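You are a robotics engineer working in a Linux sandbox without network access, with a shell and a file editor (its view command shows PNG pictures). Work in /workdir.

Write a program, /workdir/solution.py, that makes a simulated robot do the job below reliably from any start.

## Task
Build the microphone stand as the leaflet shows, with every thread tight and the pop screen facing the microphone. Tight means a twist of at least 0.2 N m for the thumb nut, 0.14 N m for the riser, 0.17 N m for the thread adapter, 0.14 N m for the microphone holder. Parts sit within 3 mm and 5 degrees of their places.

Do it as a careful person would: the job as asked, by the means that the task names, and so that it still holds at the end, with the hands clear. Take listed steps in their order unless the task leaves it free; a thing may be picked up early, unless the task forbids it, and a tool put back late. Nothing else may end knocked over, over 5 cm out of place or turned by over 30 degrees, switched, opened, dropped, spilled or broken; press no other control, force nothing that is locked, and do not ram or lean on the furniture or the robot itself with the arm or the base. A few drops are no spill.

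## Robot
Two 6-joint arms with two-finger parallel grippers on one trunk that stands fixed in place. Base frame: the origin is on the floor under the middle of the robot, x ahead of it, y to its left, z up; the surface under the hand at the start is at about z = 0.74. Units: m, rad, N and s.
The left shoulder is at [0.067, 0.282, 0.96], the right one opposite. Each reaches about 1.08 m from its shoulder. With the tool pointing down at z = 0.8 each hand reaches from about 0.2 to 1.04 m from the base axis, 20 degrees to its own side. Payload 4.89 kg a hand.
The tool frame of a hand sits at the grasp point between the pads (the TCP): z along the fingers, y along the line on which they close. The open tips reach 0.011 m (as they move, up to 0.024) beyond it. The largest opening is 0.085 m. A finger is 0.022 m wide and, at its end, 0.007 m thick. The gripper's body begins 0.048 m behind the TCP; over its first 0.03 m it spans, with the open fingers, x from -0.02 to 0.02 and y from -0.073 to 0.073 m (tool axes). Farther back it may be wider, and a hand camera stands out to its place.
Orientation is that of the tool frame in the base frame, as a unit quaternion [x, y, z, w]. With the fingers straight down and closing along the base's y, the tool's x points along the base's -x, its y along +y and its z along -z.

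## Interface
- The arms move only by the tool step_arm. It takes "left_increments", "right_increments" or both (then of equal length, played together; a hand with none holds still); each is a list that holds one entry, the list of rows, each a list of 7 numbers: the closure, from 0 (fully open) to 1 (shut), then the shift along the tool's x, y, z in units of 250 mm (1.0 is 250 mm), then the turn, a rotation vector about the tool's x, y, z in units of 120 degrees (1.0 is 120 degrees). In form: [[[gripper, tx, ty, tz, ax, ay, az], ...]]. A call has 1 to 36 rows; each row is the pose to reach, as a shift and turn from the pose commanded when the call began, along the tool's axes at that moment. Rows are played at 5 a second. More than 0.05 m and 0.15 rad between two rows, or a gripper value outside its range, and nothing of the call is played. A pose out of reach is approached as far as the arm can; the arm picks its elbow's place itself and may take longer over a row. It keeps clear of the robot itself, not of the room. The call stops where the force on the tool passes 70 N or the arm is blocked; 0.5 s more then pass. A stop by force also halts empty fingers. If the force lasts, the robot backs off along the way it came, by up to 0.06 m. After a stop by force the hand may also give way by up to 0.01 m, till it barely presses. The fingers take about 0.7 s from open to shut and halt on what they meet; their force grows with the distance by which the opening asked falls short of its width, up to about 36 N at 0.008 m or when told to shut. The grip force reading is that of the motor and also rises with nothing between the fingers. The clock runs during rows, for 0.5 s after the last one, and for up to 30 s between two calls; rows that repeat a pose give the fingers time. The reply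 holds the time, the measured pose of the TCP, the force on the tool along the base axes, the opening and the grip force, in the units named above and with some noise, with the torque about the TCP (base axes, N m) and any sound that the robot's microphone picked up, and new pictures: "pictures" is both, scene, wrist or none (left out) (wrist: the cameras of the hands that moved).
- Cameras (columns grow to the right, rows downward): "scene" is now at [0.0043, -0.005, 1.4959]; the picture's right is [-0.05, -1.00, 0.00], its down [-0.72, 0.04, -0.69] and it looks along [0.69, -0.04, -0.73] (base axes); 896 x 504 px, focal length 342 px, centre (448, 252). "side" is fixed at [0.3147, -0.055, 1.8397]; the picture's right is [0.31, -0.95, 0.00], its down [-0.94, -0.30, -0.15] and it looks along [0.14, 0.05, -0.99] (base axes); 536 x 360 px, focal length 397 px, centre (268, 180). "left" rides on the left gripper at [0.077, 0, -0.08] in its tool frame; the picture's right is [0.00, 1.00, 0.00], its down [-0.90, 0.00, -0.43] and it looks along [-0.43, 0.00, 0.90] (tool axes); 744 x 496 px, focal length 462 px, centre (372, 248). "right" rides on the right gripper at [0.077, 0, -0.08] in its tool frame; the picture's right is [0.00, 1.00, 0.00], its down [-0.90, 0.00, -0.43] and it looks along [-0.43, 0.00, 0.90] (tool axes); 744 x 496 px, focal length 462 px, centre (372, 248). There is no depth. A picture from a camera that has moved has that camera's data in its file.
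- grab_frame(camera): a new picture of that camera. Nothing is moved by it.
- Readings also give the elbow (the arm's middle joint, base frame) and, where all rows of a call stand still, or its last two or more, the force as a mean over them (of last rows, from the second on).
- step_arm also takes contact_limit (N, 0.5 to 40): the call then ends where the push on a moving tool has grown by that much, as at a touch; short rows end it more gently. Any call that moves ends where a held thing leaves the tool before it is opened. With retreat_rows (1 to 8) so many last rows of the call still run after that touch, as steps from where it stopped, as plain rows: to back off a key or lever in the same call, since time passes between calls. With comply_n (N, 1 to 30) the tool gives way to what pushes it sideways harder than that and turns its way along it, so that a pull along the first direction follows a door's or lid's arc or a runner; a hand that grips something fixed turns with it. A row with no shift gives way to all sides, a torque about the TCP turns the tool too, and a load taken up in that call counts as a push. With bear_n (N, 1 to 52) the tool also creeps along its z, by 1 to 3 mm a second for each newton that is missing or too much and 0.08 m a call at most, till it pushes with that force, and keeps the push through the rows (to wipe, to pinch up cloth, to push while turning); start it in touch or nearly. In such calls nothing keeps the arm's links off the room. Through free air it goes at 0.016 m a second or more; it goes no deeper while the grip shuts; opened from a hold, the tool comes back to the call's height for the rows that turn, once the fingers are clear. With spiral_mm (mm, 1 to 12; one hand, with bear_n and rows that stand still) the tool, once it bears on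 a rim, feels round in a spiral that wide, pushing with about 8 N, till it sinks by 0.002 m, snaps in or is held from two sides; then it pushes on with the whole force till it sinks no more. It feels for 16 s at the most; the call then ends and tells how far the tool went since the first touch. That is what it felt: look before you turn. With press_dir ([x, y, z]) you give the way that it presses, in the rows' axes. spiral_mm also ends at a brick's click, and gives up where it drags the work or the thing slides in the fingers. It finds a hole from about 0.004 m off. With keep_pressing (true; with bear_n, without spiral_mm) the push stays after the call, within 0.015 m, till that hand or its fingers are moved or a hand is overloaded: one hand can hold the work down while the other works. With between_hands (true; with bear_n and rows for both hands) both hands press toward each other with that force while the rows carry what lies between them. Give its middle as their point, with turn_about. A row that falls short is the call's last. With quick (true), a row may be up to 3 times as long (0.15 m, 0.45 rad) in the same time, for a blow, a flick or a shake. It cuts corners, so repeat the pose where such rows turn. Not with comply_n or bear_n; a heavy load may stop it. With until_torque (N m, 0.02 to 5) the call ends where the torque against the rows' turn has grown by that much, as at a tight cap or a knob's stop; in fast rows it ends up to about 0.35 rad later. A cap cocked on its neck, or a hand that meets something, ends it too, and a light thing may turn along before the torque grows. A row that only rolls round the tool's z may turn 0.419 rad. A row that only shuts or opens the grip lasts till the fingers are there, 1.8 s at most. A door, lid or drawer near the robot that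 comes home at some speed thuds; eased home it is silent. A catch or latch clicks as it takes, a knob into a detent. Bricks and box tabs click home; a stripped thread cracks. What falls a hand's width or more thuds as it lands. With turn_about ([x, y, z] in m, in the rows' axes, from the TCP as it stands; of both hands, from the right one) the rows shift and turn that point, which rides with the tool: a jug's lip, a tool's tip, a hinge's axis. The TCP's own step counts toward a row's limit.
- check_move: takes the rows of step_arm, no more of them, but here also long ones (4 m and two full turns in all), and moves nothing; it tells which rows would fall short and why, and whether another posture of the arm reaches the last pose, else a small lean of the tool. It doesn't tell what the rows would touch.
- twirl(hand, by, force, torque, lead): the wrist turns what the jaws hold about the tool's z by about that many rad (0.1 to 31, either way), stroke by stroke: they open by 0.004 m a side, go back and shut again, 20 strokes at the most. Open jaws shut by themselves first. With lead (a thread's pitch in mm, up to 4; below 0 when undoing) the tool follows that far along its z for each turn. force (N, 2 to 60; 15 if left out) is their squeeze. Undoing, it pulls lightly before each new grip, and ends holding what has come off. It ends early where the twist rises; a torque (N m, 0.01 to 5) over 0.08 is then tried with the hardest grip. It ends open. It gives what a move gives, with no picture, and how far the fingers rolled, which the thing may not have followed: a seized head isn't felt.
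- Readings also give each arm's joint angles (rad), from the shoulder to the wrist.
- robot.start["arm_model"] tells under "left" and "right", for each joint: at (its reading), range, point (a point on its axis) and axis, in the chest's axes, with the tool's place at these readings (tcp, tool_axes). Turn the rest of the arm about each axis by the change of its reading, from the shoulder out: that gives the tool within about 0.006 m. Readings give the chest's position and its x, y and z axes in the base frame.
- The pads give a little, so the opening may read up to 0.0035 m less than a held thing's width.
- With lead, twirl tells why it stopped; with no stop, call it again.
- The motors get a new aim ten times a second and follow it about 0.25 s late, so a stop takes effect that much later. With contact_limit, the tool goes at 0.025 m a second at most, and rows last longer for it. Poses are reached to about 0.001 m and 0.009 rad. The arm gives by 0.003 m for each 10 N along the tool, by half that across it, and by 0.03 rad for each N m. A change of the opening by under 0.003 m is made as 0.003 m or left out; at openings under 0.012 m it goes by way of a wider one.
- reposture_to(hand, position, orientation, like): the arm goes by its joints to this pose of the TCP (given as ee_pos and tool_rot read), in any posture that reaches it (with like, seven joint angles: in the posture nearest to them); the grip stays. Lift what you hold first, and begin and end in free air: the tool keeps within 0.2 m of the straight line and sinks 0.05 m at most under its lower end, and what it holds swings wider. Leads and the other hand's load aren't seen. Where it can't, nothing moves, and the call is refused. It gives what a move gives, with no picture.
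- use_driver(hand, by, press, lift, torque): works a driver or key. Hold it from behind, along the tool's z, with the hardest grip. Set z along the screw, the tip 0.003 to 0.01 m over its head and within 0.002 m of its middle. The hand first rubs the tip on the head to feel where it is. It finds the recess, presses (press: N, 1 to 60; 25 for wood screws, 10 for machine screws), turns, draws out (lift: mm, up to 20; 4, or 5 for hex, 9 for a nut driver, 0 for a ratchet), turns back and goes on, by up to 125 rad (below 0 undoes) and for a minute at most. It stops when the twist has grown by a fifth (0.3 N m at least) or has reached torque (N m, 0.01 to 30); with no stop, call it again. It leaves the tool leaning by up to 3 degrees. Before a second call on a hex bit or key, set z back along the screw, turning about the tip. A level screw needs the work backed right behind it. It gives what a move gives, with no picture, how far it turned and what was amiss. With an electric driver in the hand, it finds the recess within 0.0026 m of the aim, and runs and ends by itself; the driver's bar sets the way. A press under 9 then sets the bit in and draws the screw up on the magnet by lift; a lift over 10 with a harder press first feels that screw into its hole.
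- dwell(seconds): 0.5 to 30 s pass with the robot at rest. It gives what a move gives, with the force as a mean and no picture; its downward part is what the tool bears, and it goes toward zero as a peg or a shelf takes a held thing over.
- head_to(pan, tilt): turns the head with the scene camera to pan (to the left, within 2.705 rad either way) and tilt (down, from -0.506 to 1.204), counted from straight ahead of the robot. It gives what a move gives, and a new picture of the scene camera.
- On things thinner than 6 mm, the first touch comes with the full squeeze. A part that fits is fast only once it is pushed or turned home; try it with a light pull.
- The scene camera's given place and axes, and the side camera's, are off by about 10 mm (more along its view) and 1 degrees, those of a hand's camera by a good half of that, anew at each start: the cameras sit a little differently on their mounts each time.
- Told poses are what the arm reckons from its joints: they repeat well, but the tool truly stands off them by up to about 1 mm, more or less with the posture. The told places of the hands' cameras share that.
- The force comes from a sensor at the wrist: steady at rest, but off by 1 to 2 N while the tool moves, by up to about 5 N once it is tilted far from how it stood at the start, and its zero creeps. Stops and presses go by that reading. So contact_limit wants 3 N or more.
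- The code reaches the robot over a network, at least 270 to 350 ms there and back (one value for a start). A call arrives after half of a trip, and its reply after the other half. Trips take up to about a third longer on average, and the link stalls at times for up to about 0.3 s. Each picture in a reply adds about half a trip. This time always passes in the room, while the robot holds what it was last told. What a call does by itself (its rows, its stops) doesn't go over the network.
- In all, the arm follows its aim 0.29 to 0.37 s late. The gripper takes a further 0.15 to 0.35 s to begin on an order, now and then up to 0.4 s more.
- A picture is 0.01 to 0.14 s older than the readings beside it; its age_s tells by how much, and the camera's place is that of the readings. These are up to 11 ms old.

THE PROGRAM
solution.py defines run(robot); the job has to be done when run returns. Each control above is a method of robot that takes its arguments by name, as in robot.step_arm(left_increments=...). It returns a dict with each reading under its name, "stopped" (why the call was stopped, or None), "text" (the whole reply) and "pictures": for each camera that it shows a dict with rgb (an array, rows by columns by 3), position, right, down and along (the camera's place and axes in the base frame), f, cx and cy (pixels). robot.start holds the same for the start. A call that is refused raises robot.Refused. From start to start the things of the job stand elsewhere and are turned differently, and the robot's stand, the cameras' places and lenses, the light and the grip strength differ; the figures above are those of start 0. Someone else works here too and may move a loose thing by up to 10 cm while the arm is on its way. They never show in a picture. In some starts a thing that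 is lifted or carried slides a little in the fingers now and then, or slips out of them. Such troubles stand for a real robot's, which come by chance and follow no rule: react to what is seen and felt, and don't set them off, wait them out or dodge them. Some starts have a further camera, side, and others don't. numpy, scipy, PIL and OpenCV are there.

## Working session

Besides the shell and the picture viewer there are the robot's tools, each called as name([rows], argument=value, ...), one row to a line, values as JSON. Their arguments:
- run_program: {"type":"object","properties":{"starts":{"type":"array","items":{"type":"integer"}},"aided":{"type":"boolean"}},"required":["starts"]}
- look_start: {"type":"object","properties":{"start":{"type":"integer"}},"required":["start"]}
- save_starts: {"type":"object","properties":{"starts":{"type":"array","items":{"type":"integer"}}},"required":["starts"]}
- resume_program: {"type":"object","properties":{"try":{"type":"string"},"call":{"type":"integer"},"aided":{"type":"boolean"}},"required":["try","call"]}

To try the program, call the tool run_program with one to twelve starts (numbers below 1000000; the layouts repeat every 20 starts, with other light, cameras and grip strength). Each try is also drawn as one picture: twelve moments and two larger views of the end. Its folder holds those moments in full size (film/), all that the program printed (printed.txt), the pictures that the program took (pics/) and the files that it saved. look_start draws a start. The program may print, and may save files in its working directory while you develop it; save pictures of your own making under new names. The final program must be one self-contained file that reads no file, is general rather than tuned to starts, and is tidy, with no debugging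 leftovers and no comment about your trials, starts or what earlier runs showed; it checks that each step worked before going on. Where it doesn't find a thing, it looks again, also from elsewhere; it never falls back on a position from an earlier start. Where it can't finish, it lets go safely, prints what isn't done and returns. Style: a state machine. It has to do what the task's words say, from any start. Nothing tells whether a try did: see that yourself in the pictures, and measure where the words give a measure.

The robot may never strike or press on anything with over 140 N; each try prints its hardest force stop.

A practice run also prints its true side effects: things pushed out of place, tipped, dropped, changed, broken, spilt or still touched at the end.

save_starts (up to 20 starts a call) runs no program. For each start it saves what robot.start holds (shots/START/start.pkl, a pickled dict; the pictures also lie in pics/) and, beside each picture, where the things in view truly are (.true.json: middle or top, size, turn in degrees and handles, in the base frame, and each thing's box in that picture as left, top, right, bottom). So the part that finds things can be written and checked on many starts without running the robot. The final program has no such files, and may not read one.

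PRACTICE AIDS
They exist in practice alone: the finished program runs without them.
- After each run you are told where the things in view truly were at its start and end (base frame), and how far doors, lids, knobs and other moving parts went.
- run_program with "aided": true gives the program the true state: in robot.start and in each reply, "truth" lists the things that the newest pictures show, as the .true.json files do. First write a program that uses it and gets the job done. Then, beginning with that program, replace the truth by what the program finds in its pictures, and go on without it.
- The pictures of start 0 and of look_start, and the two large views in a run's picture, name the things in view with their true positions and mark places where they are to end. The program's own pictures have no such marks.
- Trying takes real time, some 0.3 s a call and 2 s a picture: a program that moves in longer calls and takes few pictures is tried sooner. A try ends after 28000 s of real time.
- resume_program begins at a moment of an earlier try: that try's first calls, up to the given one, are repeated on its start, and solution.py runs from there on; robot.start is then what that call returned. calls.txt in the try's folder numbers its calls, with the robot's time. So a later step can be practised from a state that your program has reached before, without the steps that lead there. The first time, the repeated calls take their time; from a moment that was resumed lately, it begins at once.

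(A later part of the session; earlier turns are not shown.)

run_program(starts=[0,17,11,3])

```text
start 0: the program ran to its end; ended at 2371 s after 398 calls; force stops 0; side effects: none; picture: runs/011_start0/film.png
truly, at the start (base frame, m): stand base middle [0.563, -0.035, 0.771], turned -10.0 degrees; three-armed plate middle [0.712, 0.166, 0.763], turned 179.0 degrees; rubber bush middle [0.581, 0.205, 0.755], turned -2.0 degrees; rubber bush middle [0.592, 0.316, 0.755], turned 163.0 degrees; load washer middle [0.51, 0.255, 0.758], turned -90.0 degrees; rubber bush middle [0.603, 0.136, 0.755], turned 28.0 degrees; rubber bush middle [0.561, 0.164, 0.755], turned -166.0 degrees; load washer middle [0.565, 0.255, 0.758], turned -90.0 degrees; rubber bush middle [0.666, 0.244, 0.755], turned 80.0 degrees; rubber bush middle [0.526, 0.371, 0.75], turned -173.0 degrees; load washer middle [0.62, 0.255, 0.758], turned -90.0 degrees; blue collar middle [0.518, -0.279, 0.758], turned -90.0 degrees; grey microphone middle [0.502, -0.379, 0.798], turned 1.0 degrees; blue windscreen middle [0.721, -0.333, 0.771], turned -173.0 degrees; pop screen middle [0.698, -0.25, 0.865], turned -90.0 degrees; thumb nut middle [0.675, 0.316, 0.756], turned -91.0 degrees
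truly, at the end (base frame, m): stand base middle [0.563, -0.035, 0.771], turned -10.0 degrees; three-armed plate middle [0.55, -0.04, 0.786], turned 110.0 degrees; rubber bush middle [0.512, -0.054, 0.766], turned -13.0 degrees; rubber bush middle [0.572, 0.018, 0.766], turned 63.0 degrees; load washer middle [0.604, -0.069, 0.792], turned 51.0 degrees; rubber bush middle [0.604, -0.069, 0.766], turned 167.0 degrees; rubber bush middle [0.572, 0.018, 0.784], turned 153.0 degrees; load washer middle [0.512, -0.054, 0.792], turned -66.0 degrees; rubber bush middle [0.604, -0.069, 0.784], turned -113.0 degrees; rubber bush middle [0.512, -0.054, 0.784], turned -6.0 degrees; load washer middle [0.572, 0.018, 0.792], turned -173.0 degrees; blue collar middle [0.563, -0.035, 0.833], turned -72.0 degrees; grey microphone middle [0.563, -0.035, 0.917], turned 36.0 degrees; blue windscreen middle [0.563, -0.035, 0.959], turned -137.0 degrees; pop screen middle [0.553, -0.09, 0.876], turned -10.0 degrees; thumb nut middle [0.604, -0.07, 0.801], turned 16.0 degrees
mount: the plate has slipped out of the fingers
mount: the bush didn't go onto its place
pick: the holder isn't where it was seen
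verify: the pop screen isn't on its place
choose: there is no clear way to grip a pop screen
no pop screen is to be seen
not mounted: pop screen

start 17: the program ran to its end; ended at 1770 s after 306 calls; force stops 0; side effects: none; picture: runs/011_start17/film.png
truly, at the start (base frame, m): stand base middle [0.434, -0.02, 0.771], turned 18.0 degrees; three-armed plate middle [0.617, 0.128, 0.763], turned -10.0 degrees; rubber bush middle [0.416, 0.156, 0.755], turned -10.0 degrees; rubber bush middle [0.577, 0.283, 0.755], turned 136.0 degrees; load washer middle [0.41, 0.255, 0.758], turned -90.0 degrees; rubber bush middle [0.441, 0.39, 0.746], turned -159.0 degrees; rubber bush middle [0.465, 0.19, 0.755], turned -90.0 degrees; load washer middle [0.465, 0.255, 0.758], turned -90.0 degrees; rubber bush middle [0.427, 0.196, 0.755], turned -117.0 degrees; rubber bush middle [0.505, 0.176, 0.755], turned -34.0 degrees; load washer middle [0.52, 0.255, 0.758], turned -90.0 degrees; blue collar middle [0.426, -0.292, 0.758], turned -84.0 degrees; grey microphone middle [0.519, -0.355, 0.798], turned -160.0 degrees; blue windscreen middle [0.452, -0.393, 0.771], turned -64.0 degrees; pop screen middle [0.601, -0.242, 0.865], turned -84.0 degrees; thumb nut middle [0.499, 0.131, 0.756], turned -166.0 degrees
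truly, at the end (base frame, m): stand base middle [0.434, -0.02, 0.771], turned 17.0 degrees; three-armed plate middle [0.43, -0.007, 0.786], turned 18.0 degrees; rubber bush middle [0.417, 0.032, 0.784], turned -6.0 degrees; rubber bush middle [0.397, -0.059, 0.784], turned 168.0 degrees; load washer middle [0.418, 0.031, 0.792], turned -151.0 degrees; rubber bush middle [0.486, -0.032, 0.784], turned -110.0 degrees; rubber bush middle [0.486, -0.032, 0.766], turned 93.0 degrees; load washer middle [0.486, -0.032, 0.792], turned 109.0 degrees; rubber bush middle [0.418, 0.032, 0.766], turned 142.0 degrees; rubber bush middle [0.397, -0.059, 0.766], turned -31.0 degrees; load washer middle [0.397, -0.06, 0.792], turned -71.0 degrees; blue collar middle [0.434, -0.02, 0.833], turned -57.0 degrees; grey microphone middle [0.434, -0.02, 0.917], turned -112.0 degrees; blue windscreen middle [0.434, -0.02, 0.959], turned -16.0 degrees; pop screen middle [0.456, -0.076, 0.876], turned 18.0 degrees; thumb nut middle [0.486, -0.032, 0.801], turned -37.0 degrees
mount: the bush didn't go onto its place
mount: the bush didn't go onto its place
mount: the bush didn't go onto its place
mount: the bush didn't go onto its place
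mount: the bush didn't go onto its place
mount: the bush has slipped out of the fingers
the stand is built

start 11: the program ran to its end; ended at 1791 s after 315 calls; force stops 0; side effects: none; picture: runs/011_start11/film.png
truly, at the start (base frame, m): stand base middle [0.695, -0.012, 0.771], turned -7.0 degrees; three-armed plate middle [0.803, 0.274, 0.763], turned 93.0 degrees; rubber bush middle [0.56, 0.135, 0.755], turned -90.0 degrees; rubber bush middle [0.702, 0.137, 0.755], turned -79.0 degrees; load washer middle [0.56, 0.255, 0.758], turned -90.0 degrees; rubber bush middle [0.641, 0.324, 0.755], turned 141.0 degrees; rubber bush middle [0.687, 0.204, 0.755], turned -176.0 degrees; load washer middle [0.615, 0.255, 0.758], turned -90.0 degrees; rubber bush middle [0.572, 0.386, 0.746], turned -44.0 degrees; rubber bush middle [0.654, 0.146, 0.755], turned -85.0 degrees; load washer middle [0.67, 0.255, 0.758], turned -90.0 degrees; blue collar middle [0.577, -0.276, 0.758], turned -92.0 degrees; grey microphone middle [0.748, -0.326, 0.798], turned -85.0 degrees; blue windscreen middle [0.686, -0.402, 0.768], turned 68.0 degrees; pop screen middle [0.758, -0.252, 0.865], turned -92.0 degrees; thumb nut middle [0.56, 0.32, 0.756], turned -90.0 degrees
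truly, at the end (base frame, m): stand base middle [0.694, -0.012, 0.771], turned -7.0 degrees; three-armed plate middle [0.682, -0.017, 0.786], turned 113.0 degrees; rubber bush middle [0.737, -0.045, 0.766], turned 67.0 degrees; rubber bush middle [0.701, 0.042, 0.766], turned -163.0 degrees; load washer middle [0.737, -0.045, 0.792], turned 37.0 degrees; rubber bush middle [0.737, -0.044, 0.784], turned -89.0 degrees; rubber bush middle [0.644, -0.033, 0.784], turned -156.0 degrees; load washer middle [0.701, 0.041, 0.792], turned 170.0 degrees; rubber bush middle [0.701, 0.042, 0.784], turned 162.0 degrees; rubber bush middle [0.644, -0.034, 0.766], turned -49.0 degrees; load washer middle [0.645, -0.034, 0.792], turned -82.0 degrees; blue collar middle [0.694, -0.012, 0.832], turned -71.0 degrees; grey microphone middle [0.695, -0.012, 0.917], turned -62.0 degrees; blue windscreen middle [0.694, -0.012, 0.959], turned -177.0 degrees; pop screen middle [0.687, -0.072, 0.876], turned -8.0 degrees; thumb nut middle [0.738, -0.045, 0.801], turned 17.0 degrees
mount: the bush didn't go onto its place
mount: the bush didn't go onto its place
mount: the pop screen didn't go onto its place
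mount: the pop screen didn't go onto its place
the stand is built

start 3: the program ran to its end; ended at 2407 s after 407 calls; force stops 0; side effects: none; picture: runs/011_start3/film.png
truly, at the start (base frame, m): stand base middle [0.59, 0.056, 0.771], turned 83.0 degrees; three-armed plate middle [0.636, 0.241, 0.763], turned 66.0 degrees; rubber bush middle [0.46, 0.235, 0.755], turned -90.0 degrees; rubber bush middle [0.46, 0.29, 0.755], turned -90.0 degrees; load washer middle [0.46, 0.355, 0.758], turned -90.0 degrees; rubber bush middle [0.515, 0.235, 0.755], turned -90.0 degrees; rubber bush middle [0.521, 0.309, 0.755], turned 18.0 degrees; load washer middle [0.515, 0.355, 0.758], turned -90.0 degrees; rubber bush middle [0.643, 0.453, 0.755], turned -93.0 degrees; rubber bush middle [0.454, 0.487, 0.746], turned -91.0 degrees; load washer middle [0.57, 0.355, 0.758], turned -90.0 degrees; blue collar middle [0.47, -0.18, 0.758], turned -90.0 degrees; grey microphone middle [0.479, -0.271, 0.798], turned -98.0 degrees; blue windscreen middle [0.569, -0.28, 0.771], turned 88.0 degrees; pop screen middle [0.65, -0.15, 0.865], turned -90.0 degrees; thumb nut middle [0.526, 0.407, 0.756], turned -54.0 degrees
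truly, at the end (base frame, m): stand base middle [0.59, 0.056, 0.771], turned 83.0 degrees; three-armed plate middle [0.576, 0.058, 0.786], turned 83.0 degrees; rubber bush middle [0.623, 0.099, 0.766], turned 159.0 degrees; rubber bush middle [0.536, 0.063, 0.766], turned -98.0 degrees; load washer middle [0.622, 0.1, 0.792], turned 111.0 degrees; rubber bush middle [0.61, 0.006, 0.766], turned 24.0 degrees; rubber bush middle [0.536, 0.063, 0.784], turned -46.0 degrees; load washer middle [0.61, 0.006, 0.792], turned -9.0 degrees; rubber bush middle [0.61, 0.006, 0.784], turned 20.0 degrees; rubber bush middle [0.622, 0.099, 0.784], turned 83.0 degrees; load washer middle [0.536, 0.063, 0.792], turned -117.0 degrees; blue collar middle [0.59, 0.056, 0.832], turned -73.0 degrees; grey microphone middle [0.589, 0.056, 0.917], turned -76.0 degrees; blue windscreen middle [0.589, 0.056, 0.959], turned 126.0 degrees; pop screen middle [0.65, -0.033, 0.793], turned -90.0 degrees; thumb nut middle [0.536, 0.063, 0.801], turned -22.0 degrees
mount: the nut has slipped out of the fingers
pick: the nut has slipped out of the fingers
mount: the adapter didn't go onto its place
mount: the adapter didn't go onto its place
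mount: the pop screen has slipped out of the fingers
choose: there is no clear way to grip a pop screen
no pop screen is to be seen
not mounted: pop screen
```

```bash
cd /workdir && cat runs/011_start0/log.txt
```

```text
#0 t0 SET_UP l  
   calibrate (array([562.6, -35.4, 740.3]), -9.5, 0.89) [ 7.9 -1.9  6.2]
   calibrate (array([563. , -35.1, 740.7]), -9.5, 0.92) [ 2.3 -3.3 -1.4]
#14 t67 SEARCH r 0:bush 
   base True  [-0.1 -0.1 -0.7] 0.06 m 0.85
   survey 0.61,-0.28 3 new ris:S0@0.518,-0.209/80 col:S0@0.518,-0.279/82 ada:S0@0.605,-0.388/85 hol:S0@0.576,-0.220/83 mic:S0@0.502,-0.380/78 win:S0@0.722,-0.334/94 pop:S0@0.698,-0.250/76 | gone  | missing {'bush': 6, 'plate': 1, 'washer': 3, 'nut': 3}
#17 t83 SEARCH r 0:bush 
   base True  [ 0.1 -0.6  0.1] -0.01 m 0.86
   survey 0.61,0.23 3 new bus:90@0.526,0.371/87 bus:S0@0.665,0.244/84 bus:S0@0.581,0.205/82 bus:S0@0.561,0.164/82 bus:S0@0.591,0.316/81 bus:S0@0.603,0.136/79 pla:S0@0.712,0.179/84 was:S0@0.565,0.255/79 was:S0@0.510,0.255/79 was:S0@0.620,0.255/78 nut:S0@0.641,0.384/88 nut:S0@0.674,0.316/84 nut:45@0.579,0.370/83 | gone  | missing {}
#21 t109 PICK l 0:bush 
   plan bus:S0@0.603,0.136/79 cost 0.2 lean 0 roll -0.1 open 31 tip 3.0 
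   loose True [ 0.   0.3 -0. ] 0.0 m 0.86 of 0.79 tone 0.97 stray 0.0
   grip 14.0 18.8 16.4 [ 0.2 -0.5 -0.2] [-0.7 -0.5  0. ]
#27 t139 MOUNT l 0:bush 
   base True  [-0.6  0.   0.2] 0.07 m 0.84
   load [0.3 0.  0.1] tilt [-0.  0.  0.] m 0.53  at [ 0.4  0.  27.1]
   feel False [ 0.4 -0.4  0.3] [0.2 0.4 0.5] gap 21
#30 t154 VERIFY l 0:bush 
   base True  [ 0.1  0.  -0. ] 0.01 m 0.8
   seated 0.37 m 0.73 tone 0.96
#31 t156 PICK l 1:bush 
   plan bus:S0@0.591,0.316/81 cost 0.1 lean 0 roll 0.1 open 31 tip 3.0 
   loose True [ 0.2  0.1 -0. ] 0.0 m 0.88 of 0.81 tone 0.97 stray 0.0
   grip 14.0 19.2 19.5 [0.6 0.1 0.6] [-0.3  0.2  0. ]
#35 t173 MOUNT l 1:bush 
   base True  [ 0.3 -0.1 -0.1] -0.01 m 0.92
   load [-0.4  0.   0.1] tilt [ 0.  0. -0.] m 0.58  at [ 0.2  0.  27.9]
   feel False [0.1 0.4 0.2] [ 0.  -0.2  0.2] gap 22
#38 t186 VERIFY l 1:bush 
   base True  [-0.1 -0.1  0.1] -0.06 m 0.91
   seated -0.02 m 0.77 tone 0.95
#39 t188 PICK l 2:bush 
   plan bus:S0@0.581,0.205/82 cost 0.1 lean 0 roll -0.5 open 31 tip 3.0 
   loose True [ 0.   0.2 -0. ] 0.0 m 0.84 of 0.82 tone 0.98 stray 0.0
   grip 14.0 19.2 19.9 [ 0.2 -0.5  0.3] [-0.5 -0.7  0.2]
#43 t205 MOUNT l 2:bush 
   base True  [-0.1  0.6 -0.3] 0.04 m 0.89
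   load [-0.1  0.2  0.1] tilt [ 0.  0. -0.] m 0.56  at [-0.2  0.2 27.6]
   feel False [-0.   0.2  0.1] [-0.2 -0.1  0.7] gap 22
#46 t216 VERIFY l 2:bush 
   base True  [-0.2 -0.1  0.2] 0.08 m 0.88
   seated 0.03 m 0.83 tone 0.97
#47 t218 PICK l 3:plate 
   plan pla:S0@0.712,0.179/84 cost 0.0 lean 0 roll 0.0 open 35 tip 8.0 
   loose True [ 0.1 -0.1 -0.1] 0.0 m 0.72 of 0.84 tone 0.97 stray 0.0
   grip 18.0 25.6 27.9 [ 0.3 -0.8  0.7] [-1.1  0.5  0. ]
#53 t235 MOUNT l 3:plate 
   note #54 stopped in row 7 (left hand): the held thing left the tool; the commanded pose is now the measured one
!! #54 TROUBLE in mount: the plate has slipped out of the fingers
#54 t237 RECOVER l 3:plate try 2
#56 t242 SEARCH l 3:plate try 2
   base True  [ 0.2 -0.5  0.3] 0.11 m 0.83
   survey 0.68,0.14 3 new pla:8@0.706,0.167/75 | gone hol:S0@0.576,-0.220/83 | missing {'holder': 1}
#61 t262 PICK l 3:plate try 3
   plan pla:8@0.706,0.167/75 cost 0.1 lean 8 roll 0.4 open 40 tip 8.0 
   loose True [ 0.2 -0.  -0.1] 0.36 m 0.76 of 0.75 tone 0.99 stray 0.0
   grip 18.0 25.6 27.9 [ 0.4 -0.2  0. ] [-0.8  0.4  1. ]
#67 t307 MOUNT l 3:plate try 3
   base True  [ 0.   0.2 -0.3] -0.14 m 0.93
   load [-0.2 -0.   0.2] tilt [-0. -0.  0.] m 0.82  at [ 0.2 -0.  32.3]
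   feel False [-0.3  0.2  0.4] [-0.7 -0.6 -0.9] gap 26
#70 t319 VERIFY l 3:plate try 3
   base True  [0.1 0.3 0.1] -0.04 m 0.94
   seated 0.21 m 0.68 tone 1.0
#71 t322 PICK l 4:bush 
   plan bus:S0@0.665,0.244/84 cost 0.3 lean 0 roll 0.6 open 31 tip 3.0 
   loose True [ 0.3 -0.1 -0. ] 0.0 m 0.88 of 0.84 tone 0.96 stray 0.0
   grip 14.0 18.8 19.4 [ 1.   0.7 -0. ] [-0.5 -0.2  0.2]
#77 t341 MOUNT l 4:bush 
   base True  [-0.3 -0.   0.1] -0.0 m 0.84
   load [-0.3  0.5  0.1] tilt [-0.  0.  0.] m 0.49  at [ 0.   0.5 27.3]
   feel False [-0.2 -0.2 -0.2] [-0.9  0.3  0.1] gap 22
#81 t357 VERIFY l 4:bush 
   base True  [ 0.  -0.4  0. ] 0.02 m 0.85
   seated 0.24 m 0.64 tone 0.86
#82 t359 PICK l 5:bush 
   plan bus:S0@0.561,0.164/82 cost 0.1 lean 0 roll 0.8 open 31 tip 3.0 
   loose True [ 0.3  0.5 -0. ] 0.0 m 0.89 of 0.82 tone 0.96 stray 0.0
   grip 14.0 18.8 17.7 [ 0.1 -0.1  0.2] [-1.3 -0.2  3.7]
#87 t379 MOUNT l 5:bush 
   base True  [0.4 0.2 0. ] -0.03 m 0.92
   load [ 0.3 -0.1  0.1] tilt [-0.  0.  0.] m 0.54  at [ 0.2 -0.1 27.6]
   feel True [ 0.3 -0.1 22.1] [-0.5 -1.1 -0.6] gap 19
!! #89 TROUBLE in mount: the bush didn't go onto its place
#89 t386 RECOVER l 5:bush try 2
   feel False [-0.1  0.2  0.1] [ 0.2 -0.6 -1.5] gap 19
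#90 t389 MOUNT l 5:bush try 2
   base True  [-0.1 -0.1 -0. ] -0.02 m 0.91
   load [-0.4 -0.3  0.1] tilt [ 0.  0. -0.] m 0.55  at [-0.2 -0.4 27.6]
   feel False [ 0.  -0.   0.1] [-1.   0.7  0.7] gap 21
#93 t397 VERIFY l 5:bush try 2
   base True  [ 0.   0.2 -0.1] -0.08 m 0.92
   seated -0.37 m 0.82 tone 0.84
#94 t399 PICK l 6:bush 
   plan bus:90@0.526,0.371/87 cost 4.9 lean 0 roll -1.5 open 36 tip 13.8 -> 0.67,0.23 tilt 90
   loose True [ 0.8 -0.3 -0.1] 0.52 m 0.89 of 0.87 tone 0.93 stray 0.0
   grip 14.0 19.2 18.9 [-0.9 -0.6 -0.1] [-0.1 -0.1  0. ]
#101 t423 SET_DOWN l 6:bush 
   load [ 0.1 -0.3  0.1] tilt [ 0.  -0.  -0.1] m 0.49  at [13.4 -0.3 20.3]
   feel False [-0.6 -0.3  0. ] [ 0.1 -0.2  0. ] gap 19
   feel True [-0.7 -0.2  1.6] [-0.3 -0.7  0.8] gap 19
#107 t443 SEARCH l 6:bush 
   base True  [-0.2 -0.7 -0.3] 0.04 m 0.89
   survey 0.67,0.23 3 new bus:90@0.668,0.226/84 hol:174@0.936,0.073/50 | gone  | missing {}
#113 t466 PICK l 6:bush try 2
   plan bus:90@0.668,0.226/84 cost 2.0 lean 40 roll -2.5 open 36 tip 8.1 -> 0.69,0.23 tilt 0
   loose True [0.3 0.4 0.1] 0.16 m 0.84 of 0.84 tone 0.96 stray 0.0
   grip 14.0 19.2 19.5 [-0.1 -0.7  0.5] [-2.3 -0.9  2.9]
#119 t491 SET_DOWN l 6:bush try 2
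   load [-0.3  0.2  0.1] tilt [-0.   0.  -0.1] m 0.57  at [-8.5  0.2 28. ]
   feel False [-0.   0.3 -0.1] [-1.4  4.8  4. ] gap 19
   feel True [-0.1  0.4  2.6] [-1.1  4.5  3.9] gap 19
#124 t509 SEARCH l 6:bush try 2
   base True  [0.4 0.3 0.6] 0.01 m 0.89
   survey 0.69,0.23 3 new bus:S0@0.688,0.226/82 | gone hol:174@0.936,0.073/50 | missing {'holder': 1}
#129 t527 PICK l 6:bush try 3
   plan bus:S0@0.688,0.226/82 cost 0.1 lean 0 roll 0.1 open 31 tip 3.0 
   loose True [-0.1  0.3 -0. ] 0.0 m 0.83 of 0.82 tone 0.95 stray 0.0
   grip 14.0 18.8 17.2 [ 0.1 -0.2  0.4] [-1.1 -0.6 -0.2]
#135 t558 MOUNT l 6:bush try 3
   base True  [-0.3  0.6 -0.3] 0.09 m 0.92
   load [-0.1 -0.3  0.1] tilt [-0.  0.  0.] m 0.58  at [ 0.1 -0.3 27.7]
   feel False [0.  0.  0.7] [-1.1 -2.5  0.8] gap 21
#138 t568 VERIFY l 6:bush try 3
   base True  [-0.1  0.  -0.2] -0.02 m 0.91
   seated 0.22 m 0.61 tone 0.86
#139 t570 PICK l 7:washer 
   plan was:S0@0.510,0.255/79 cost 0.5 lean 0 roll 0.1 open 33 tip -1.5 
   loose True [-0.1  0.2 -0. ] 0.0 m 0.56 of 0.79 tone 0.88 stray 0.0
   grip 16.0 23.6 28.3 [ 0.1 -0.1  0.5] [-1.   0.2  0.1]
#145 t589 MOUNT l 7:washer 
   base True  [ 0.  -0.3  0.2] 0.01 m 0.86
   load [-0.1 -0.   0.1] tilt [ 0.  0. -0.] m 0.69  at [-0.1 -0.  23.3]
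   feel False [ 0.7  0.3 -0.3] [-0.5 -0.4 -0.3] gap 24
#148 t602 VERIFY l 7:washer 
   base True  [-0.2 -0.   0.1] 0.02 m 0.85
   seated -0.06 m 0.68 tone 0.91
#149 t604 PICK l 8:washer 
   plan was:S0@0.620,0.255/78 cost 0.4 lean 0 roll 0.1 open 33 tip -1.5 
   loose True [-0.2  0.1 -0. ] 0.0 m 0.53 of 0.78 tone 0.89 stray 0.0
   grip 16.0 23.6 28.6 [-0.   0.4  0.4] [-0.1 -0.8 -0.1]
#153 t620 MOUNT l 8:washer 
   base True  [ 0.5 -0.  -0.2] -0.09 m 0.93
   load [-0.3 -0.   0.1] tilt [-0.  0.  0.] m 0.81  at [-0.4 -0.  23.1]
   feel False [ 0.2 -0.3 -0.2] [-0.9  0.2 -0.3] gap 24
#156 t631 VERIFY l 8:washer 
   base True  [-0.1  0.1 -0.1] 0.0 m 0.92
   seated 1.26 m 0.66 tone 0.92
#157 t633 PICK l 9:washer 
   plan was:S0@0.565,0.255/79 cost 0.4 lean 0 roll 0.1 open 33 tip -1.5 
   loose True [-0.4  0.2 -0. ] 0.0 m 0.5 of 0.79 tone 0.88 stray 0.0
   grip 16.0 23.6 28.1 [-0.1 -0.1  0.2] [-1.4  0.1  0.1]
#161 t647 MOUNT l 9:washer 
   base True  [-0.1  0.3 -0.1] 0.02 m 0.91
   load [-0.2  0.   0.1] tilt [-0.  0.  0.] m 0.68  at [-0.3  0.  22.9]
   feel False [-0.4  0.7  0.4] [ 0.1 -0.2 -0.4] gap 24
#164 t657 VERIFY l 9:washer 
   base True  [-0.1 -0.3  0.2] 0.02 m 0.91
   seated 0.19 m 0.65 tone 0.91
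#165 t659 PICK l 10:nut 
   plan nut:S0@0.674,0.316/84 cost 0.1 lean 0 roll 0.0 open 36 tip 4.0 
   loose True [ 0.6 -0.3  0. ] 0.0 m 0.81 of 0.84 tone 0.95 stray 0.0
   grip 19.0 26.8 31.2 [-0.2 -0.2 -0.1] [-0.7  0.7  0.3]
#171 t675 MOUNT l 10:nut 
   base True  [-0.4  0.   0.1] 0.04 m 0.85
   load [ 0.  -0.  -0.1] tilt [-0. -0. -0.] m 0.81  at [-0.1 -0.  27.8]
   feel True [0.3 0.  7.3] [-0.3  0.4  0.2] gap 27
   screw [-0.1  0.2 -0.5] [ 2.4 -0.9 -0.4] [0.01, -0.12, 0.07] 
   held True 0.0 [3.3, -1.47, -3.89]
#177 t697 TIGHTEN l 10:nut 
   twirl False [ 1.1 -0.1 -2.6] gap 41 fingers rolled: 18.151 | strokes: 7
   twirl False [-0.1 -0.1 -2. ] gap 41 fingers rolled: 15.708 | strokes: 6
   twirl True [ 0.4 -0.1 -0.3] gap 40 fingers rolled: 3.159 | strokes: 4 | stopped: the twist at the wrist rose to the torque asked for
#181 t866 VERIFY l 10:nut 
   base True  [ 0.5 -0.  -0.2] -0.08 m 0.88
   seated 0.35 m 0.87 tone 0.83
#182 t868 PICK l 11:nut 
   plan nut:S0@0.641,0.384/88 cost 0.8 lean 7 roll -1.3 open 36 tip 4.8 
   loose True [ 0.5 -0.9 -0. ] 0.0 m 0.84 of 0.88 tone 0.97 stray 0.0
   grip 19.0 26.4 28.1 [ 0.4 -0.6  0.1] [-1.6 -0.2 -0.3]
#188 t887 MOUNT l 11:nut 
   base True  [ 0.   0.  -0.1] 0.01 m 0.9
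   load [-0.1 -0.   0.1] tilt [-0.  0.  0.] m 0.8  at [ 0.1 -0.  29. ]
   feel True [-0.8 -0.   8.4] [-0.6 -0.3  0. ] gap 26
   screw [ 8.  -1.9 -0.4] [-4.2  0.6  0.1] [-0.22, -0.14, 0.08] 
   held True -0.1 [-3.5, -1.8, -2.18]
#194 t907 TIGHTEN l 11:nut 
   twirl False [-0.9  0.1 -1.8] gap 39 fingers rolled: 15.533 | strokes: 6
   twirl False [ 0.5 -0.2 -3.3] gap 39 fingers rolled: 15.708 | strokes: 6
   twirl True [-0.3  0.  -0.1] gap 39 fingers rolled: 3.526 | strokes: 4 | stopped: the twist at the wrist rose to the torque asked for
#198 t1071 VERIFY l 11:nut 
   base True  [ 0.2 -0.   0. ] 0.04 m 0.9
   seated 0.43 m 0.82 tone 0.81
#199 t1074 PICK l 12:nut 
   plan nut:45@0.579,0.370/83 cost 0.9 lean 5 roll 1.7 open 41 tip 9.8 -> 0.70,0.31 tilt 0
   loose True [ 0.6 -0.2  0.4] 2.08 m 0.78 of 0.83 tone 0.97 stray 0.0
   grip 19.0 26.8 28.1 [-0.   0.2  0.1] [-0.1 -1.2  1. ]
#205 t1092 SET_DOWN l 12:nut 
   load [ 0.4 -0.1  0.1] tilt [-0.   0.   0.8] m 0.74  at [-13.2  -0.1  23.3]
   feel False [ 0.4 -0.1 -0. ] [-0.9  3.5  3.7] gap 27
   feel True [0.7 0.  2.9] [-1.3  3.5  4.7] gap 27
#210 t1109 SEARCH l 12:nut 
   survey 0.70,0.31 3 new nut:S0@0.700,0.310/80 hol:131@0.927,0.086/60 | gone  | missing {}
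#215 t1129 PICK l 12:nut try 2
   plan nut:S0@0.700,0.310/80 cost 0.0 lean 0 roll 0.0 open 36 tip 4.0 
   loose True [ 0.1 -0.2  0. ] 0.0 m 0.81 of 0.8 tone 0.95 stray 0.0
   grip 19.0 26.4 28.3 [1.1 0.5 0.1] [-0.3 -0.6  0.4]
#221 t1153 MOUNT l 12:nut try 2
   base True  [-0.3  0.4 -0. ] 0.0 m 0.91
   load [-0.2 -0.1  0.1] tilt [ 0. -0.  0.] m 0.83  at [ 1.1 -0.1 28.1]
   feel True [0.4 0.4 8.3] [-0.6  0.2 -0.4] gap 26
   screw [-2.4 -0.8 -0.6] [-0.7  3.6  0.7] [0.21, -0.04, 0.06] 
   held True 0.0 [0.82, 2.33, -3.71]
#227 t1174 TIGHTEN l 12:nut try 2
   twirl False [-0.1  0.4 -2.1] gap 39 fingers rolled: 16.232 | strokes: 6
   twirl False [ 0.3  0.2 -2.5] gap 39 fingers rolled: 15.708 | strokes: 6
   twirl True [-0.4  0.1 -0.4] gap 39 fingers rolled: 2.601 | strokes: 3 | stopped: the twist at the wrist rose to the torque asked for
#231 t1332 VERIFY l 12:nut try 2
   base True  [-0.  -0.2 -0.1] -0.32 m 0.92
   seated 0.33 m 0.83 tone 0.85
#233 t1342 PICK r 13:riser 
   plan ris:S0@0.518,-0.209/80 cost 0.0 lean 0 roll -0.0 open 32 tip 14.0 
   loose True [ 0.5 -0.1 -0. ] 0.0 m 0.74 of 0.8 tone 0.92 stray 57.25
   grip 14.6 21.6 24.9 [0.2 0.2 0.2] [0.  0.4 0. ]
#239 t1360 MOUNT r 13:riser 
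   base True  [0.2 0.3 0.4] 0.06 m 0.89
   load [-0.4  0.   0.1] tilt [ 0. -0.  0.] m 0.71  at [-0.1  0.  38.5]
   feel True [0.2 0.4 4.9] [-0.3  0.8  0.4] gap 22
   screw [-0.4 -0.5 -0.6] [ 0.3  4.4 -0.3] [0.05, -0.01, 0.01] 
   held True 0.0 [1.43, 4.94, -4.88]
#245 t1378 TIGHTEN r 13:riser 
   twirl False [ 0.3  0.7 -2.9] gap 32 fingers rolled: 15.533 | strokes: 6
   twirl True [ 0.2  0.5 -0.9] gap 32 fingers rolled: 6.301 | strokes: 5 | stopped: the twist at the wrist rose to the torque asked for
#248 t1487 VERIFY r 13:riser 
   base True  [ 0.1 -0.   0.2] -0.06 m 0.9
   seated 0.28 m 0.58 tone 1.0
#249 t1490 PICK r 14:collar 
   plan col:S0@0.518,-0.279/82 cost 0.0 lean 0 roll 0.0 open 39 tip -1.5 
   loose True [-0.3  0.2 -0. ] 0.0 m 0.73 of 0.82 tone 0.8 stray 96.76
   grip 22.0 30.0 28.0 [-0.3 -0.3 -0. ] [ 0.4  0.8 -0.1]
#255 t1505 MOUNT r 14:collar 
   base True  [-0.1 -0.1 -0.1] -0.03 m 0.9
   load [ 0.1 -0.   0.1] tilt [-0.  0.  0.] m 0.88  at [-0.2 -0.  22.3]
   feel False [0.2 0.  0.2] [-0.6  0.7  0. ] gap 30
#258 t1515 VERIFY r 14:collar 
   base True  [ 0.1 -0.   0.2] -0.03 m 0.89
   seated -0.15 m 0.77 tone 0.89
#259 t1517 PICK r 15:adapter 
   plan ada:S0@0.605,-0.388/85 cost 0.1 lean 0 roll 0.5 open 31 tip 4.0 
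   loose True [-0.2 -0.4 -0. ] 0.0 m 0.7 of 0.85 tone 0.94 stray 0.0
   grip 14.4 21.6 28.6 [ 0.2 -0.2 -0. ] [ 0.3  0.7 -0.1]
#265 t1535 MOUNT r 15:adapter 
   base True  [ 0.  -0.1 -0. ] 0.07 m 0.91
   load [ 0.4 -0.1 -0. ] tilt [-0.  0.  0.] m 0.77  at [ 0.7 -0.1 28.2]
   feel True [0.1 0.1 5.5] [-0.7  0.2 -0.1] gap 22
   screw [-1.2 -1.4 -0.9] [-0.5  0.6 -0.5] [-0.07, 0.05, 0.0] 
   held True 0.0 [0.41, 0.83, -5.71]
#271 t1555 TIGHTEN r 15:adapter 
   twirl False [-0.1 -0.3 -3.9] gap 33 fingers rolled: 15.708 | strokes: 6
   twirl True [0.2 0.1 0.4] gap 32 fingers rolled: 0.157 | strokes: 2 | stopped: the twist at the wrist rose to the torque asked for
#274 t1641 VERIFY r 15:adapter 
   base True  [ 0.2  0.2 -0.3] -0.05 m 0.91
   seated 0.39 m 0.72 tone 0.74
#276 t1656 PICK l 16:holder 
   plan hol:131@0.927,0.086/60 cost 4.3 lean 41 roll 1.4 open 46 tip 28.3 -> 0.81,0.23 tilt 90
   loose False [-1.   2.5 -0.6] 0.6 m 0.06 of 0.6 tone 1.0 stray 583.38
!! #279 TROUBLE in pick: the holder isn't where it was seen
#279 t1666 RECOVER l 16:holder try 2
#280 t1669 SEARCH l 16:holder try 2
   base True  [-0.6 -1.4  0.1] 0.08 m 0.85
   survey 0.92,0.13 3 new  | gone  | missing {'holder': 1}
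#286 t1691 SEARCH l 16:holder try 2
   base True  [ 0.3  1.4 -0.2] -0.13 m 0.89
   survey 0.61,-0.28 3 new hol:S0@0.576,-0.220/84 | gone  | missing {}
#292 t1741 PICK r 16:holder try 3
   plan hol:S0@0.576,-0.220/84 cost 0.0 lean 0 roll -0.0 open 41 tip 15.0 
   loose True [-0.4 -0.2 -0. ] 0.0 m 0.73 of 0.84 tone 0.97 stray 3.45
   grip 24.0 32.0 28.3 [-0.2  0.3  0.3] [0.4 0.9 0.1]
#298 t1759 MOUNT r 16:holder try 3
   base True  [0.2 0.1 0.1] 0.09 m 0.91
   load [-0.1 -0.   0.2] tilt [ 0. -0.  0.] m 0.56  at [-0.3 -0.  39.1]
   feel True [-0.2  0.1  2.9] [0.5 0.5 0.4] gap 32
   screw [ 0.5  0.  -0.4] [0.5 3.1 1.9] [-0.03, 0.0, 0.01] 
   held True 0.0 [0.78, 1.35, -2.51]
#304 t1777 TIGHTEN r 16:holder try 3
   twirl False [-0.5  0.6 -0.6] gap 48 fingers rolled: 15.533 | strokes: 6
   twirl True [0.4 0.2 0.5] gap 48 fingers rolled: 0.14 | strokes: 2 | stopped: the twist at the wrist rose to the torque asked for
#307 t1867 VERIFY r 16:holder try 3
   base True  [-0.1 -0.1 -0. ] -0.1 m 0.93
   seated -0.06 m 0.66 tone 0.91
#308 t1870 PICK r 17:microphone 
   plan mic:S0@0.502,-0.380/78 cost 0.0 lean 0 roll -0.0 open 43 tip 66.0 
   loose True [ 0.1 -0.1  0. ] 0.0 m 0.64 of 0.78 tone 0.72 stray 0.0
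   grip 26.0 33.2 28.7 [ 0.3 -0.2 -0.1] [0.1 0.5 0. ]
#314 t1886 MOUNT r 17:microphone 
   base True  [0.1 0.2 0.1] 0.05 m 0.92
   load [ 0.  -0.1  0. ] tilt [ 0.  0. -0.] m 0.77  at [ 0.4 -0.1 89.3]
   feel False [ 0.4  0.2 -0.1] [-0.4  0.3 -0.4] gap 33
#317 t1897 VERIFY r 17:microphone 
   base True  [-0.3 -0.2  0.1] -0.01 m 0.92
   seated 0.25 m 0.69 tone 0.88
#318 t1900 PICK r 18:windscreen 
   plan win:S0@0.722,-0.334/94 cost 0.9 lean 7 roll -2.0 open 59 tip 12.8 
   loose True [-1.1  0.6  0. ] 0.0 m 0.83 of 0.94 tone 0.95 stray 0.0
   grip 45.0 48.8 17.2 [ 0.5  0.  -0.1] [0.5 0.4 0.2]
#324 t1920 MOUNT r 18:windscreen 
   base True  [ 0.3  0.  -0.2] -0.16 m 0.92
   load [-0.5  0.  -0. ] tilt [ 0.  0. -0.] m 0.74  at [ 0.7  0.  33.8]
   feel False [-0.3  0.4  0.3] [0.2 1.  1.6] gap 49
#327 t1933 VERIFY r 18:windscreen 
   base True  [ 0.1  0.  -0. ] -0.02 m 0.92
   seated 0.71 m 0.9 tone 0.92
#328 t1935 PICK r 19:pop screen 
   plan pop:S0@0.698,-0.250/76 cost 0.4 lean 0 roll -1.5 open 20 tip 210.0 
   loose True [-0.1 -0.3  0. ] 0.0 m 0.83 of 0.76 tone 0.81 stray 0.0
   grip -1.5 6.0 34.7 [-0.1 -0.1  0. ] [0.  0.6 0.3]
#334 t1951 MOUNT r 19:pop screen 
   base True  [-0.2  0.2  0.2] 0.05 m 0.91
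   load [ 0.2 -0.1  0. ] tilt [ 0.  0. -0.] m 0.67  at [  0.4  -0.1 234.5]
   feel False [ 0.2  0.3 -0.6] [ 0.3 -0.1  0. ] gap 6
#337 t1963 VERIFY r 19:pop screen 
   base True  [ 0.2 -0.2  0. ] -0.03 m 0.88
   seated None m 0.23 tone 0.46
   base True  [-0.2 -0.  -0.2] -0.07 m 0.84
   seated None m 0.2 tone 0.59
   base True  [ 0.2 -0.1  0.1] 0.08 m 0.8
   seated None m 0.14 tone 0.7
   base True  [-0.1  0.3  0. ] -0.01 m 0.94
   seated None m 0.13 tone 0.71
!! #342 TROUBLE in verify: the pop screen isn't on its place
#342 t1989 RECOVER r 19:pop screen try 2
#343 t1993 SEARCH r 19:pop screen try 2
   base True  [ 0.1 -0.1 -0.2] 0.03 m 0.82
   survey 0.56,-0.03 3 new  | gone  | missing {'pop screen': 1}
#348 t2008 SEARCH r 19:pop screen try 2
   base True  [-0.3 -0.1 -0.4] 0.02 m 0.84
   survey 0.61,-0.28 3 new  | gone  | missing {'pop screen': 1}
#352 t2034 SEARCH r 19:pop screen try 2
   base True  [0.3 0.2 0.2] 0.05 m 0.82
   survey 0.56,-0.03 3 new  | gone  | missing {'pop screen': 1}
#355 t2049 SEARCH r 19:pop screen try 2
   base True  [-0.4 -1.3  0.1] 0.36 m 0.87
   survey 0.61,0.23 3 new  | gone  | missing {'pop screen': 1}
#359 t2077 SEARCH l 19:pop screen try 2
   base True  [0.2 0.9 0.1] -0.25 m 0.81
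   survey 0.61,-0.28 3 new  | gone  | missing {'pop screen': 1}
#363 t2096 SEARCH r 19:pop screen try 2
   base True  [0.1 0.3 0.1] -0.18 m 0.85
   survey 0.55,-0.17 3 new pop:96@0.812,0.064/42 | gone  | missing {}
!! #367 TROUBLE in choose: there is no clear way to grip a pop screen
#367 t2116 RECOVER r 19:pop screen try 3
#368 t2131 SEARCH r 19:pop screen try 3
   base True  [-0.3 -0.8 -0.2] -0.03 m 0.86
   survey 0.81,0.06 3 new  | gone pop:96@0.812,0.064/42 | missing {'pop screen': 1}
#371 t2146 SEARCH r 19:pop screen try 3
   survey 0.55,-0.47 3 new  | gone  | missing {'pop screen': 1}
#375 t2196 SEARCH r 19:pop screen try 3
   base True  [-0.5  0.3 -0.6] 0.06 m 0.84
   survey 0.89,-0.17 3 new  | gone  | missing {'pop screen': 1}
#378 t2211 SEARCH r 19:pop screen try 3
   survey 0.89,-0.47 3 new  | gone  | missing {'pop screen': 1}
#382 t2231 SEARCH r 19:pop screen try 3
   base True  [ 0.5 -0.   1. ] 0.13 m 0.87
   survey 0.55,0.12 3 new  | gone  | missing {'pop screen': 1}
#386 t2280 SEARCH l 19:pop screen try 3
   base True  [-0.4 -0.8  0.3] 0.01 m 0.83
   survey 0.89,0.12 3 new  | gone  | missing {'pop screen': 1}
#390 t2300 SEARCH l 19:pop screen try 3
   survey 0.55,0.42 3 new  | gone  | missing {'pop screen': 1}
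#393 t2347 SEARCH l 19:pop screen try 3
   survey 0.89,0.42 3 new  | gone  | missing {'pop screen': 1}
#397 t2366 FINISH l 19:pop screen try 3
END t2371 19
```

View /workdir/runs/011_start0/film.png

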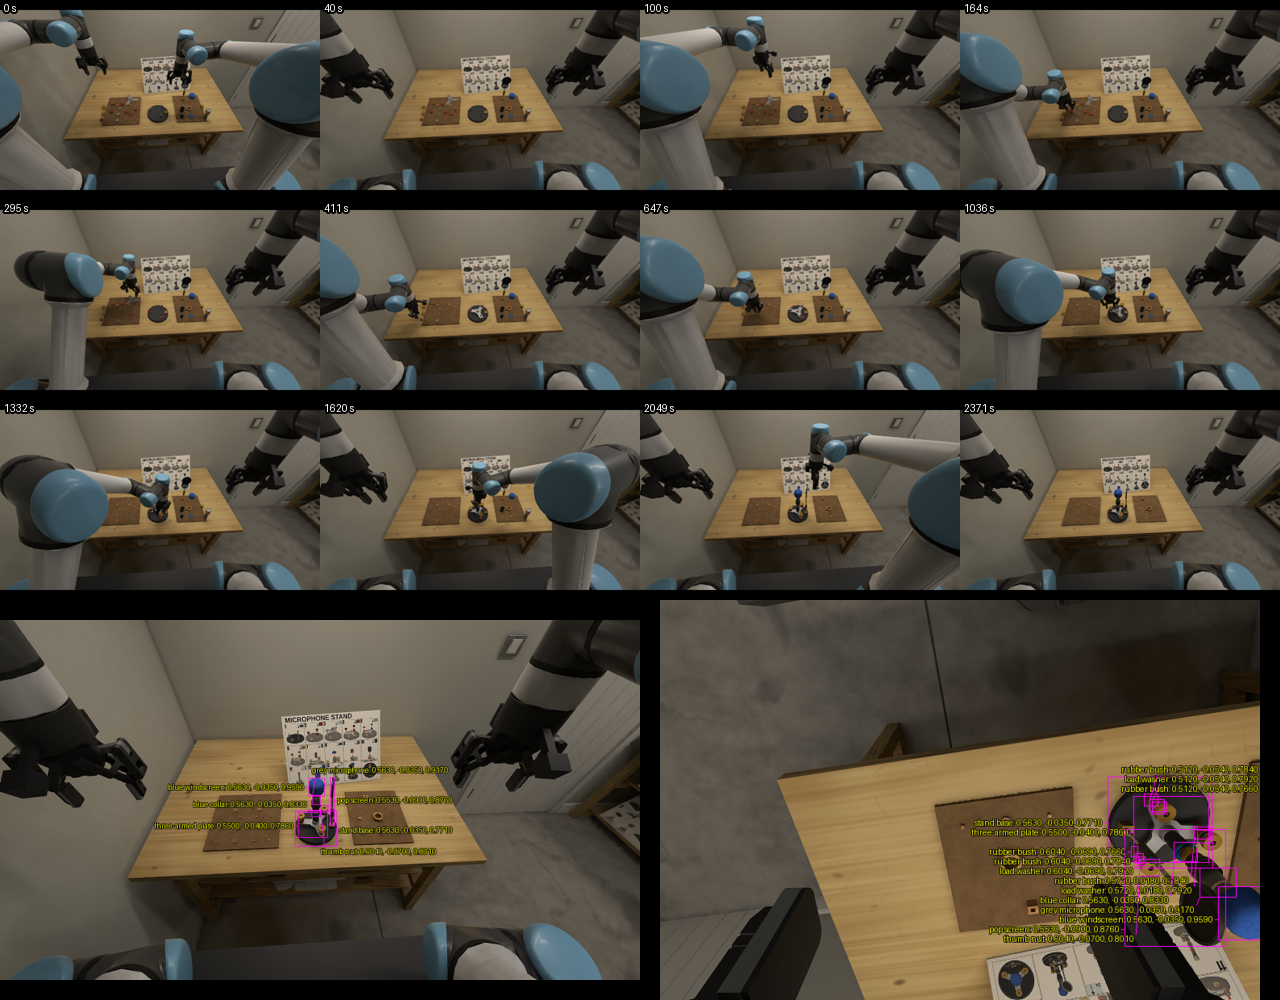

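```bash
cd /workdir && for s in 0 17 11 3; do head -1 runs/011_start$s/times.txt; tail -1 runs/011_start$s/times.txt; awk '{r+=$6; t+=$8} END {print "real",r,"think",t}' runs/011_start$s/times.txt; done; grep -B6 -A3 '!!' runs/011_start17/log.txt | cut -c1-200; echo ======; grep -B6 -A7 '!!' runs/011_start11/log.txt | cut -c1-200
```

```text
1 step_arm sim 3.3 real 2.0 think 0.0 pics 1 21:53:35
398 step_arm sim 4.5 real 3.0 think 0.2 pics 0 22:50:08
real 3076.7 think 319.9
1 step_arm sim 3.9 real 2.2 think 0.0 pics 1 21:53:34
306 step_arm sim 4.0 real 2.2 think 0.5 pics 0 22:38:52
real 2638.9 think 81.4
1 step_arm sim 4.1 real 2.3 think 0.0 pics 1 21:53:35
315 step_arm sim 1.7 real 1.2 think 0.0 pics 0 22:40:33
real 2717.1 think 103.7
1 step_arm sim 3.8 real 2.1 think 0.0 pics 1 21:53:35
407 step_arm sim 5.1 real 3.2 think 0.2 pics 0 22:53:14
real 3304.6 think 277.1
   loose True [-0.6  0.2 -0. ] 0.0 m 0.88 of 0.82 tone 0.99 stray 0.0
   grip 14.0 18.4 18.3 [ 0.4  0.3 -0. ] [-0.5  0.   1. ]
#37 t180 MOUNT l 1:bush 
   base True  [ 0.4 -0.2  0. ] 0.07 m 0.93
   load [-0.3 -0.2  0. ] tilt [-0.  0.  0.] m 0.59  at [ 0.1 -0.2 27.3]
   feel True [ 0.3 -0.4 40.3] [-0.4  0.4 -0.4] gap 20
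!! #39 TROUBLE in mount: the bush didn't go onto its place
#39 t189 RECOVER l 1:bush try 2
   feel False [-0.6  0.4 -0.3] [-0.5  0.1 -0.1] gap 21
#40 t193 MOUNT l 1:bush try 2
--
   loose True [-0.7 -0.2 -0. ] 0.0 m 0.88 of 0.86 tone 0.93 stray 0.0
   grip 14.0 18.4 18.8 [ 0.3  0.2 -0.2] [-0.7 -0.1  0.4]
#68 t284 MOUNT l 4:bush 
   base True  [-0.1 -0.1 -0.5] 0.06 m 0.87
   load [-2.  -0.2 -0. ] tilt [-0.  0.  0.] m 0.66  at [-1.6 -0.2 27.1]
   feel True [-0.1  0.1 20.5] [-1.   0.3  0.8] gap 18
!! #71 TROUBLE in mount: the bush didn't go onto its place
#71 t300 RECOVER l 4:bush try 2
   feel False [0.  0.1 0.1] [-0.6  0.3  0.1] gap 18
#72 t303 MOUNT l 4:bush try 2
   base True  [-0.1  0.2 -0.1] -0.02 m 0.87
   load [-0.1  0.2  0. ] tilt [ 0. -0.  0.] m 0.65  at [-1.7 -0.  27.1]
   feel True [-0.5 -0.  20.4] [-1.6  0.   1.3] gap 18
!! #74 TROUBLE in mount: the bush didn't go onto its place
#74 t308 RECOVER l 4:bush try 3
   feel False [-0.1  0.3 -0.3] [-0.5  0.2 -0.3] gap 18
#75 t311 MOUNT l 4:bush try 3
   base True  [-0.   0.1 -0. ] 0.0 m 0.86
   load [ 0.  0. -0.] tilt [ 0. -0.  0.] m 0.64  at [-1.7  0.  27.1]
   feel True [ 0.1 -0.5 20.7] [-1.1 -0.4  1.8] gap 18
!! #77 TROUBLE in mount: the bush didn't go onto its place
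#77 t316 RECOVER l 4:bush try 4
   feel False [ 0.2  0.3 -0.1] [-0.5  0.1 -0.3] gap 18
#78 t320 SET_DOWN l 4:bush try 4
--
   loose True [ 0.  0. -0.] 0.0 m 0.86 of 0.87 tone 0.9 stray 0.0
   grip 14.0 19.2 19.0 [ 0.2 -0.3  0.7] [-0.7 -0.8  3.2]
#96 t386 MOUNT r 4:bush try 5
   base True  [-0.  -0.4  0.8] -0.01 m 0.84
   load [-0.1  0.2  0.1] tilt [-0.  0.  0.] m 0.58  at [ 0.1  0.2 28.1]
   feel True [ 0.1  0.  21.8] [ 0.2 -0.3  0.8] gap 19
!! #98 TROUBLE in mount: the bush didn't go onto its place
#98 t396 RECOVER r 4:bush try 6
   feel False [-0.1  0.3  0.4] [-0.1  0.1 -0.4] gap 19
#99 t399 MOUNT r 4:bush try 6
--
#105 t419 PICK l 5:bush 
   plan bus:S0@0.416,0.156/82 cost 0.1 lean 0 roll 1.1 open 31 tip 3.0 
   loose True [-0.   0.1 -0. ] 0.0 m 0.9 of 0.82 tone 0.96 stray 0.0
   grip 14.0 18.4 18.3 [-0.4 -0.1 -0.6] [-1.  -0.1  0.8]
#111 t437 MOUNT l 5:bush 
   note #112 stopped in row 7 (left hand): the held thing left the tool; the commanded pose is now the measured one
!! #112 TROUBLE in mount: the bush has slipped out of the fingers
#112 t439 RECOVER l 5:bush try 2
#114 t444 SEARCH l 5:bush try 2
   base True  [ 0.   0.1 -0.6] 0.11 m 0.91
======
   loose True [ 0.3 -0.1  0. ] 0.0 m 0.84 of 0.85 tone 0.99 stray 0.0
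   grip 14.0 18.7 18.2 [-0.1  0.1  0.7] [-0.2 -0.9  1.6]
#63 t277 MOUNT l 4:bush 
   base True  [-0.2  0.   0.1] -0.09 m 0.84
   load [-0.1 -0.1  0. ] tilt [-0.  0. -0.] m 0.58  at [-0.3 -0.1 28. ]
   feel True [ 0.9 -0.3 20.2] [-0.1 -0.6  0.2] gap 22
!! #65 TROUBLE in mount: the bush didn't go onto its place
#65 t287 RECOVER l 4:bush try 2
   feel False [-0.6  0.2  0.4] [ 0.2 -0.4 -0.4] gap 22
#66 t291 MOUNT l 4:bush try 2
   base True  [-0.1 -0.1 -0.4] -0.02 m 0.85
   load [-0.4  0.1 -0.1] tilt [-0. -0. -0.] m 0.55  at [-0.7  0.  27.9]
   feel False [-0.1  0.8  1.8] [-4.6  1.4  3.9] gap 22
#69 t299 VERIFY l 4:bush try 2
--
   loose True [ 0.7 -0.1  0. ] 0.0 m 0.85 of 0.86 tone 0.98 stray 0.0
   grip 14.0 18.5 16.5 [0.2 0.3 0.2] [ 0.3 -0.7  0.4]
#82 t352 MOUNT l 6:bush 
   base True  [ 0.4  0.2 -0.3] 0.08 m 0.91
   load [-0.2  0.3  0.1] tilt [ 0.  0. -0.] m 0.6  at [ 0.1  0.3 27.5]
   feel True [-0.1 -0.3 21.5] [-0.1 -0.3  0.1] gap 18
!! #84 TROUBLE in mount: the bush didn't go onto its place
#84 t359 RECOVER l 6:bush try 2
   feel False [ 0.8 -0.2  0.2] [-0.2 -0.1 -0.2] gap 18
#85 t362 MOUNT l 6:bush try 2
   base True  [-0.4  0.1 -0.2] 0.0 m 0.9
   load [-0.2 -0.   0.1] tilt [-0.  0.  0.] m 0.6  at [-0.1  0.3 27.5]
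   feel False [0.  0.4 0.4] [ 1.1 -0.3  0.7] gap 21
#88 t370 VERIFY l 6:bush try 2
--
   loose True [ 0.5  0.1 -0. ] 0.0 m 0.74 of 0.69 tone 0.82 stray 0.0
   grip -1.5 6.0 42.3 [0.3 0.6 0.6] [ 1.  -1.4  0.6]
#303 t1751 MOUNT r 19:pop screen 
   base True  [ 0.9 -0.2  0.1] -0.2 m 0.87
   load [0.2 0.5 0. ] tilt [-0.  0. -1.] m 0.56  at [  1.4   0.5 235. ]
   feel True [ 0.1  0.8 15.5] [ 0.8 -1.8  0.2] gap 6
!! #305 TROUBLE in mount: the pop screen didn't go onto its place
#305 t1760 RECOVER r 19:pop screen try 2
   feel False [ 0.1 -0.4  0.3] [ 0.6 -1.5 -0.8] gap 6
#306 t1763 MOUNT r 19:pop screen try 2
   base True  [-0.1  0.  -0.2] -0.14 m 0.87
   load [-0.1  0.1  0. ] tilt [-0.   0.  -0.1] m 0.56  at [  1.3   0.5 235. ]
   feel True [ 0.2  0.3 15.4] [ 0.8 -1.4  0.2] gap 6
!! #308 TROUBLE in mount: the pop screen didn't go onto its place
#308 t1768 RECOVER r 19:pop screen try 3
   feel False [0.  0.3 0.4] [ 0.6 -1.5 -0.7] gap 6
#309 t1772 MOUNT r 19:pop screen try 3
   base True  [ 0.1 -0.   0. ] -0.02 m 0.87
   load [-0.1  0.1 -0. ] tilt [-0.   0.  -0.1] m 0.55  at [  1.2   0.6 235. ]
   feel False [-0.6  0.9  0.6] [ 0.7 -1.3  0. ] gap 6
#312 t1779 VERIFY r 19:pop screen try 3
```

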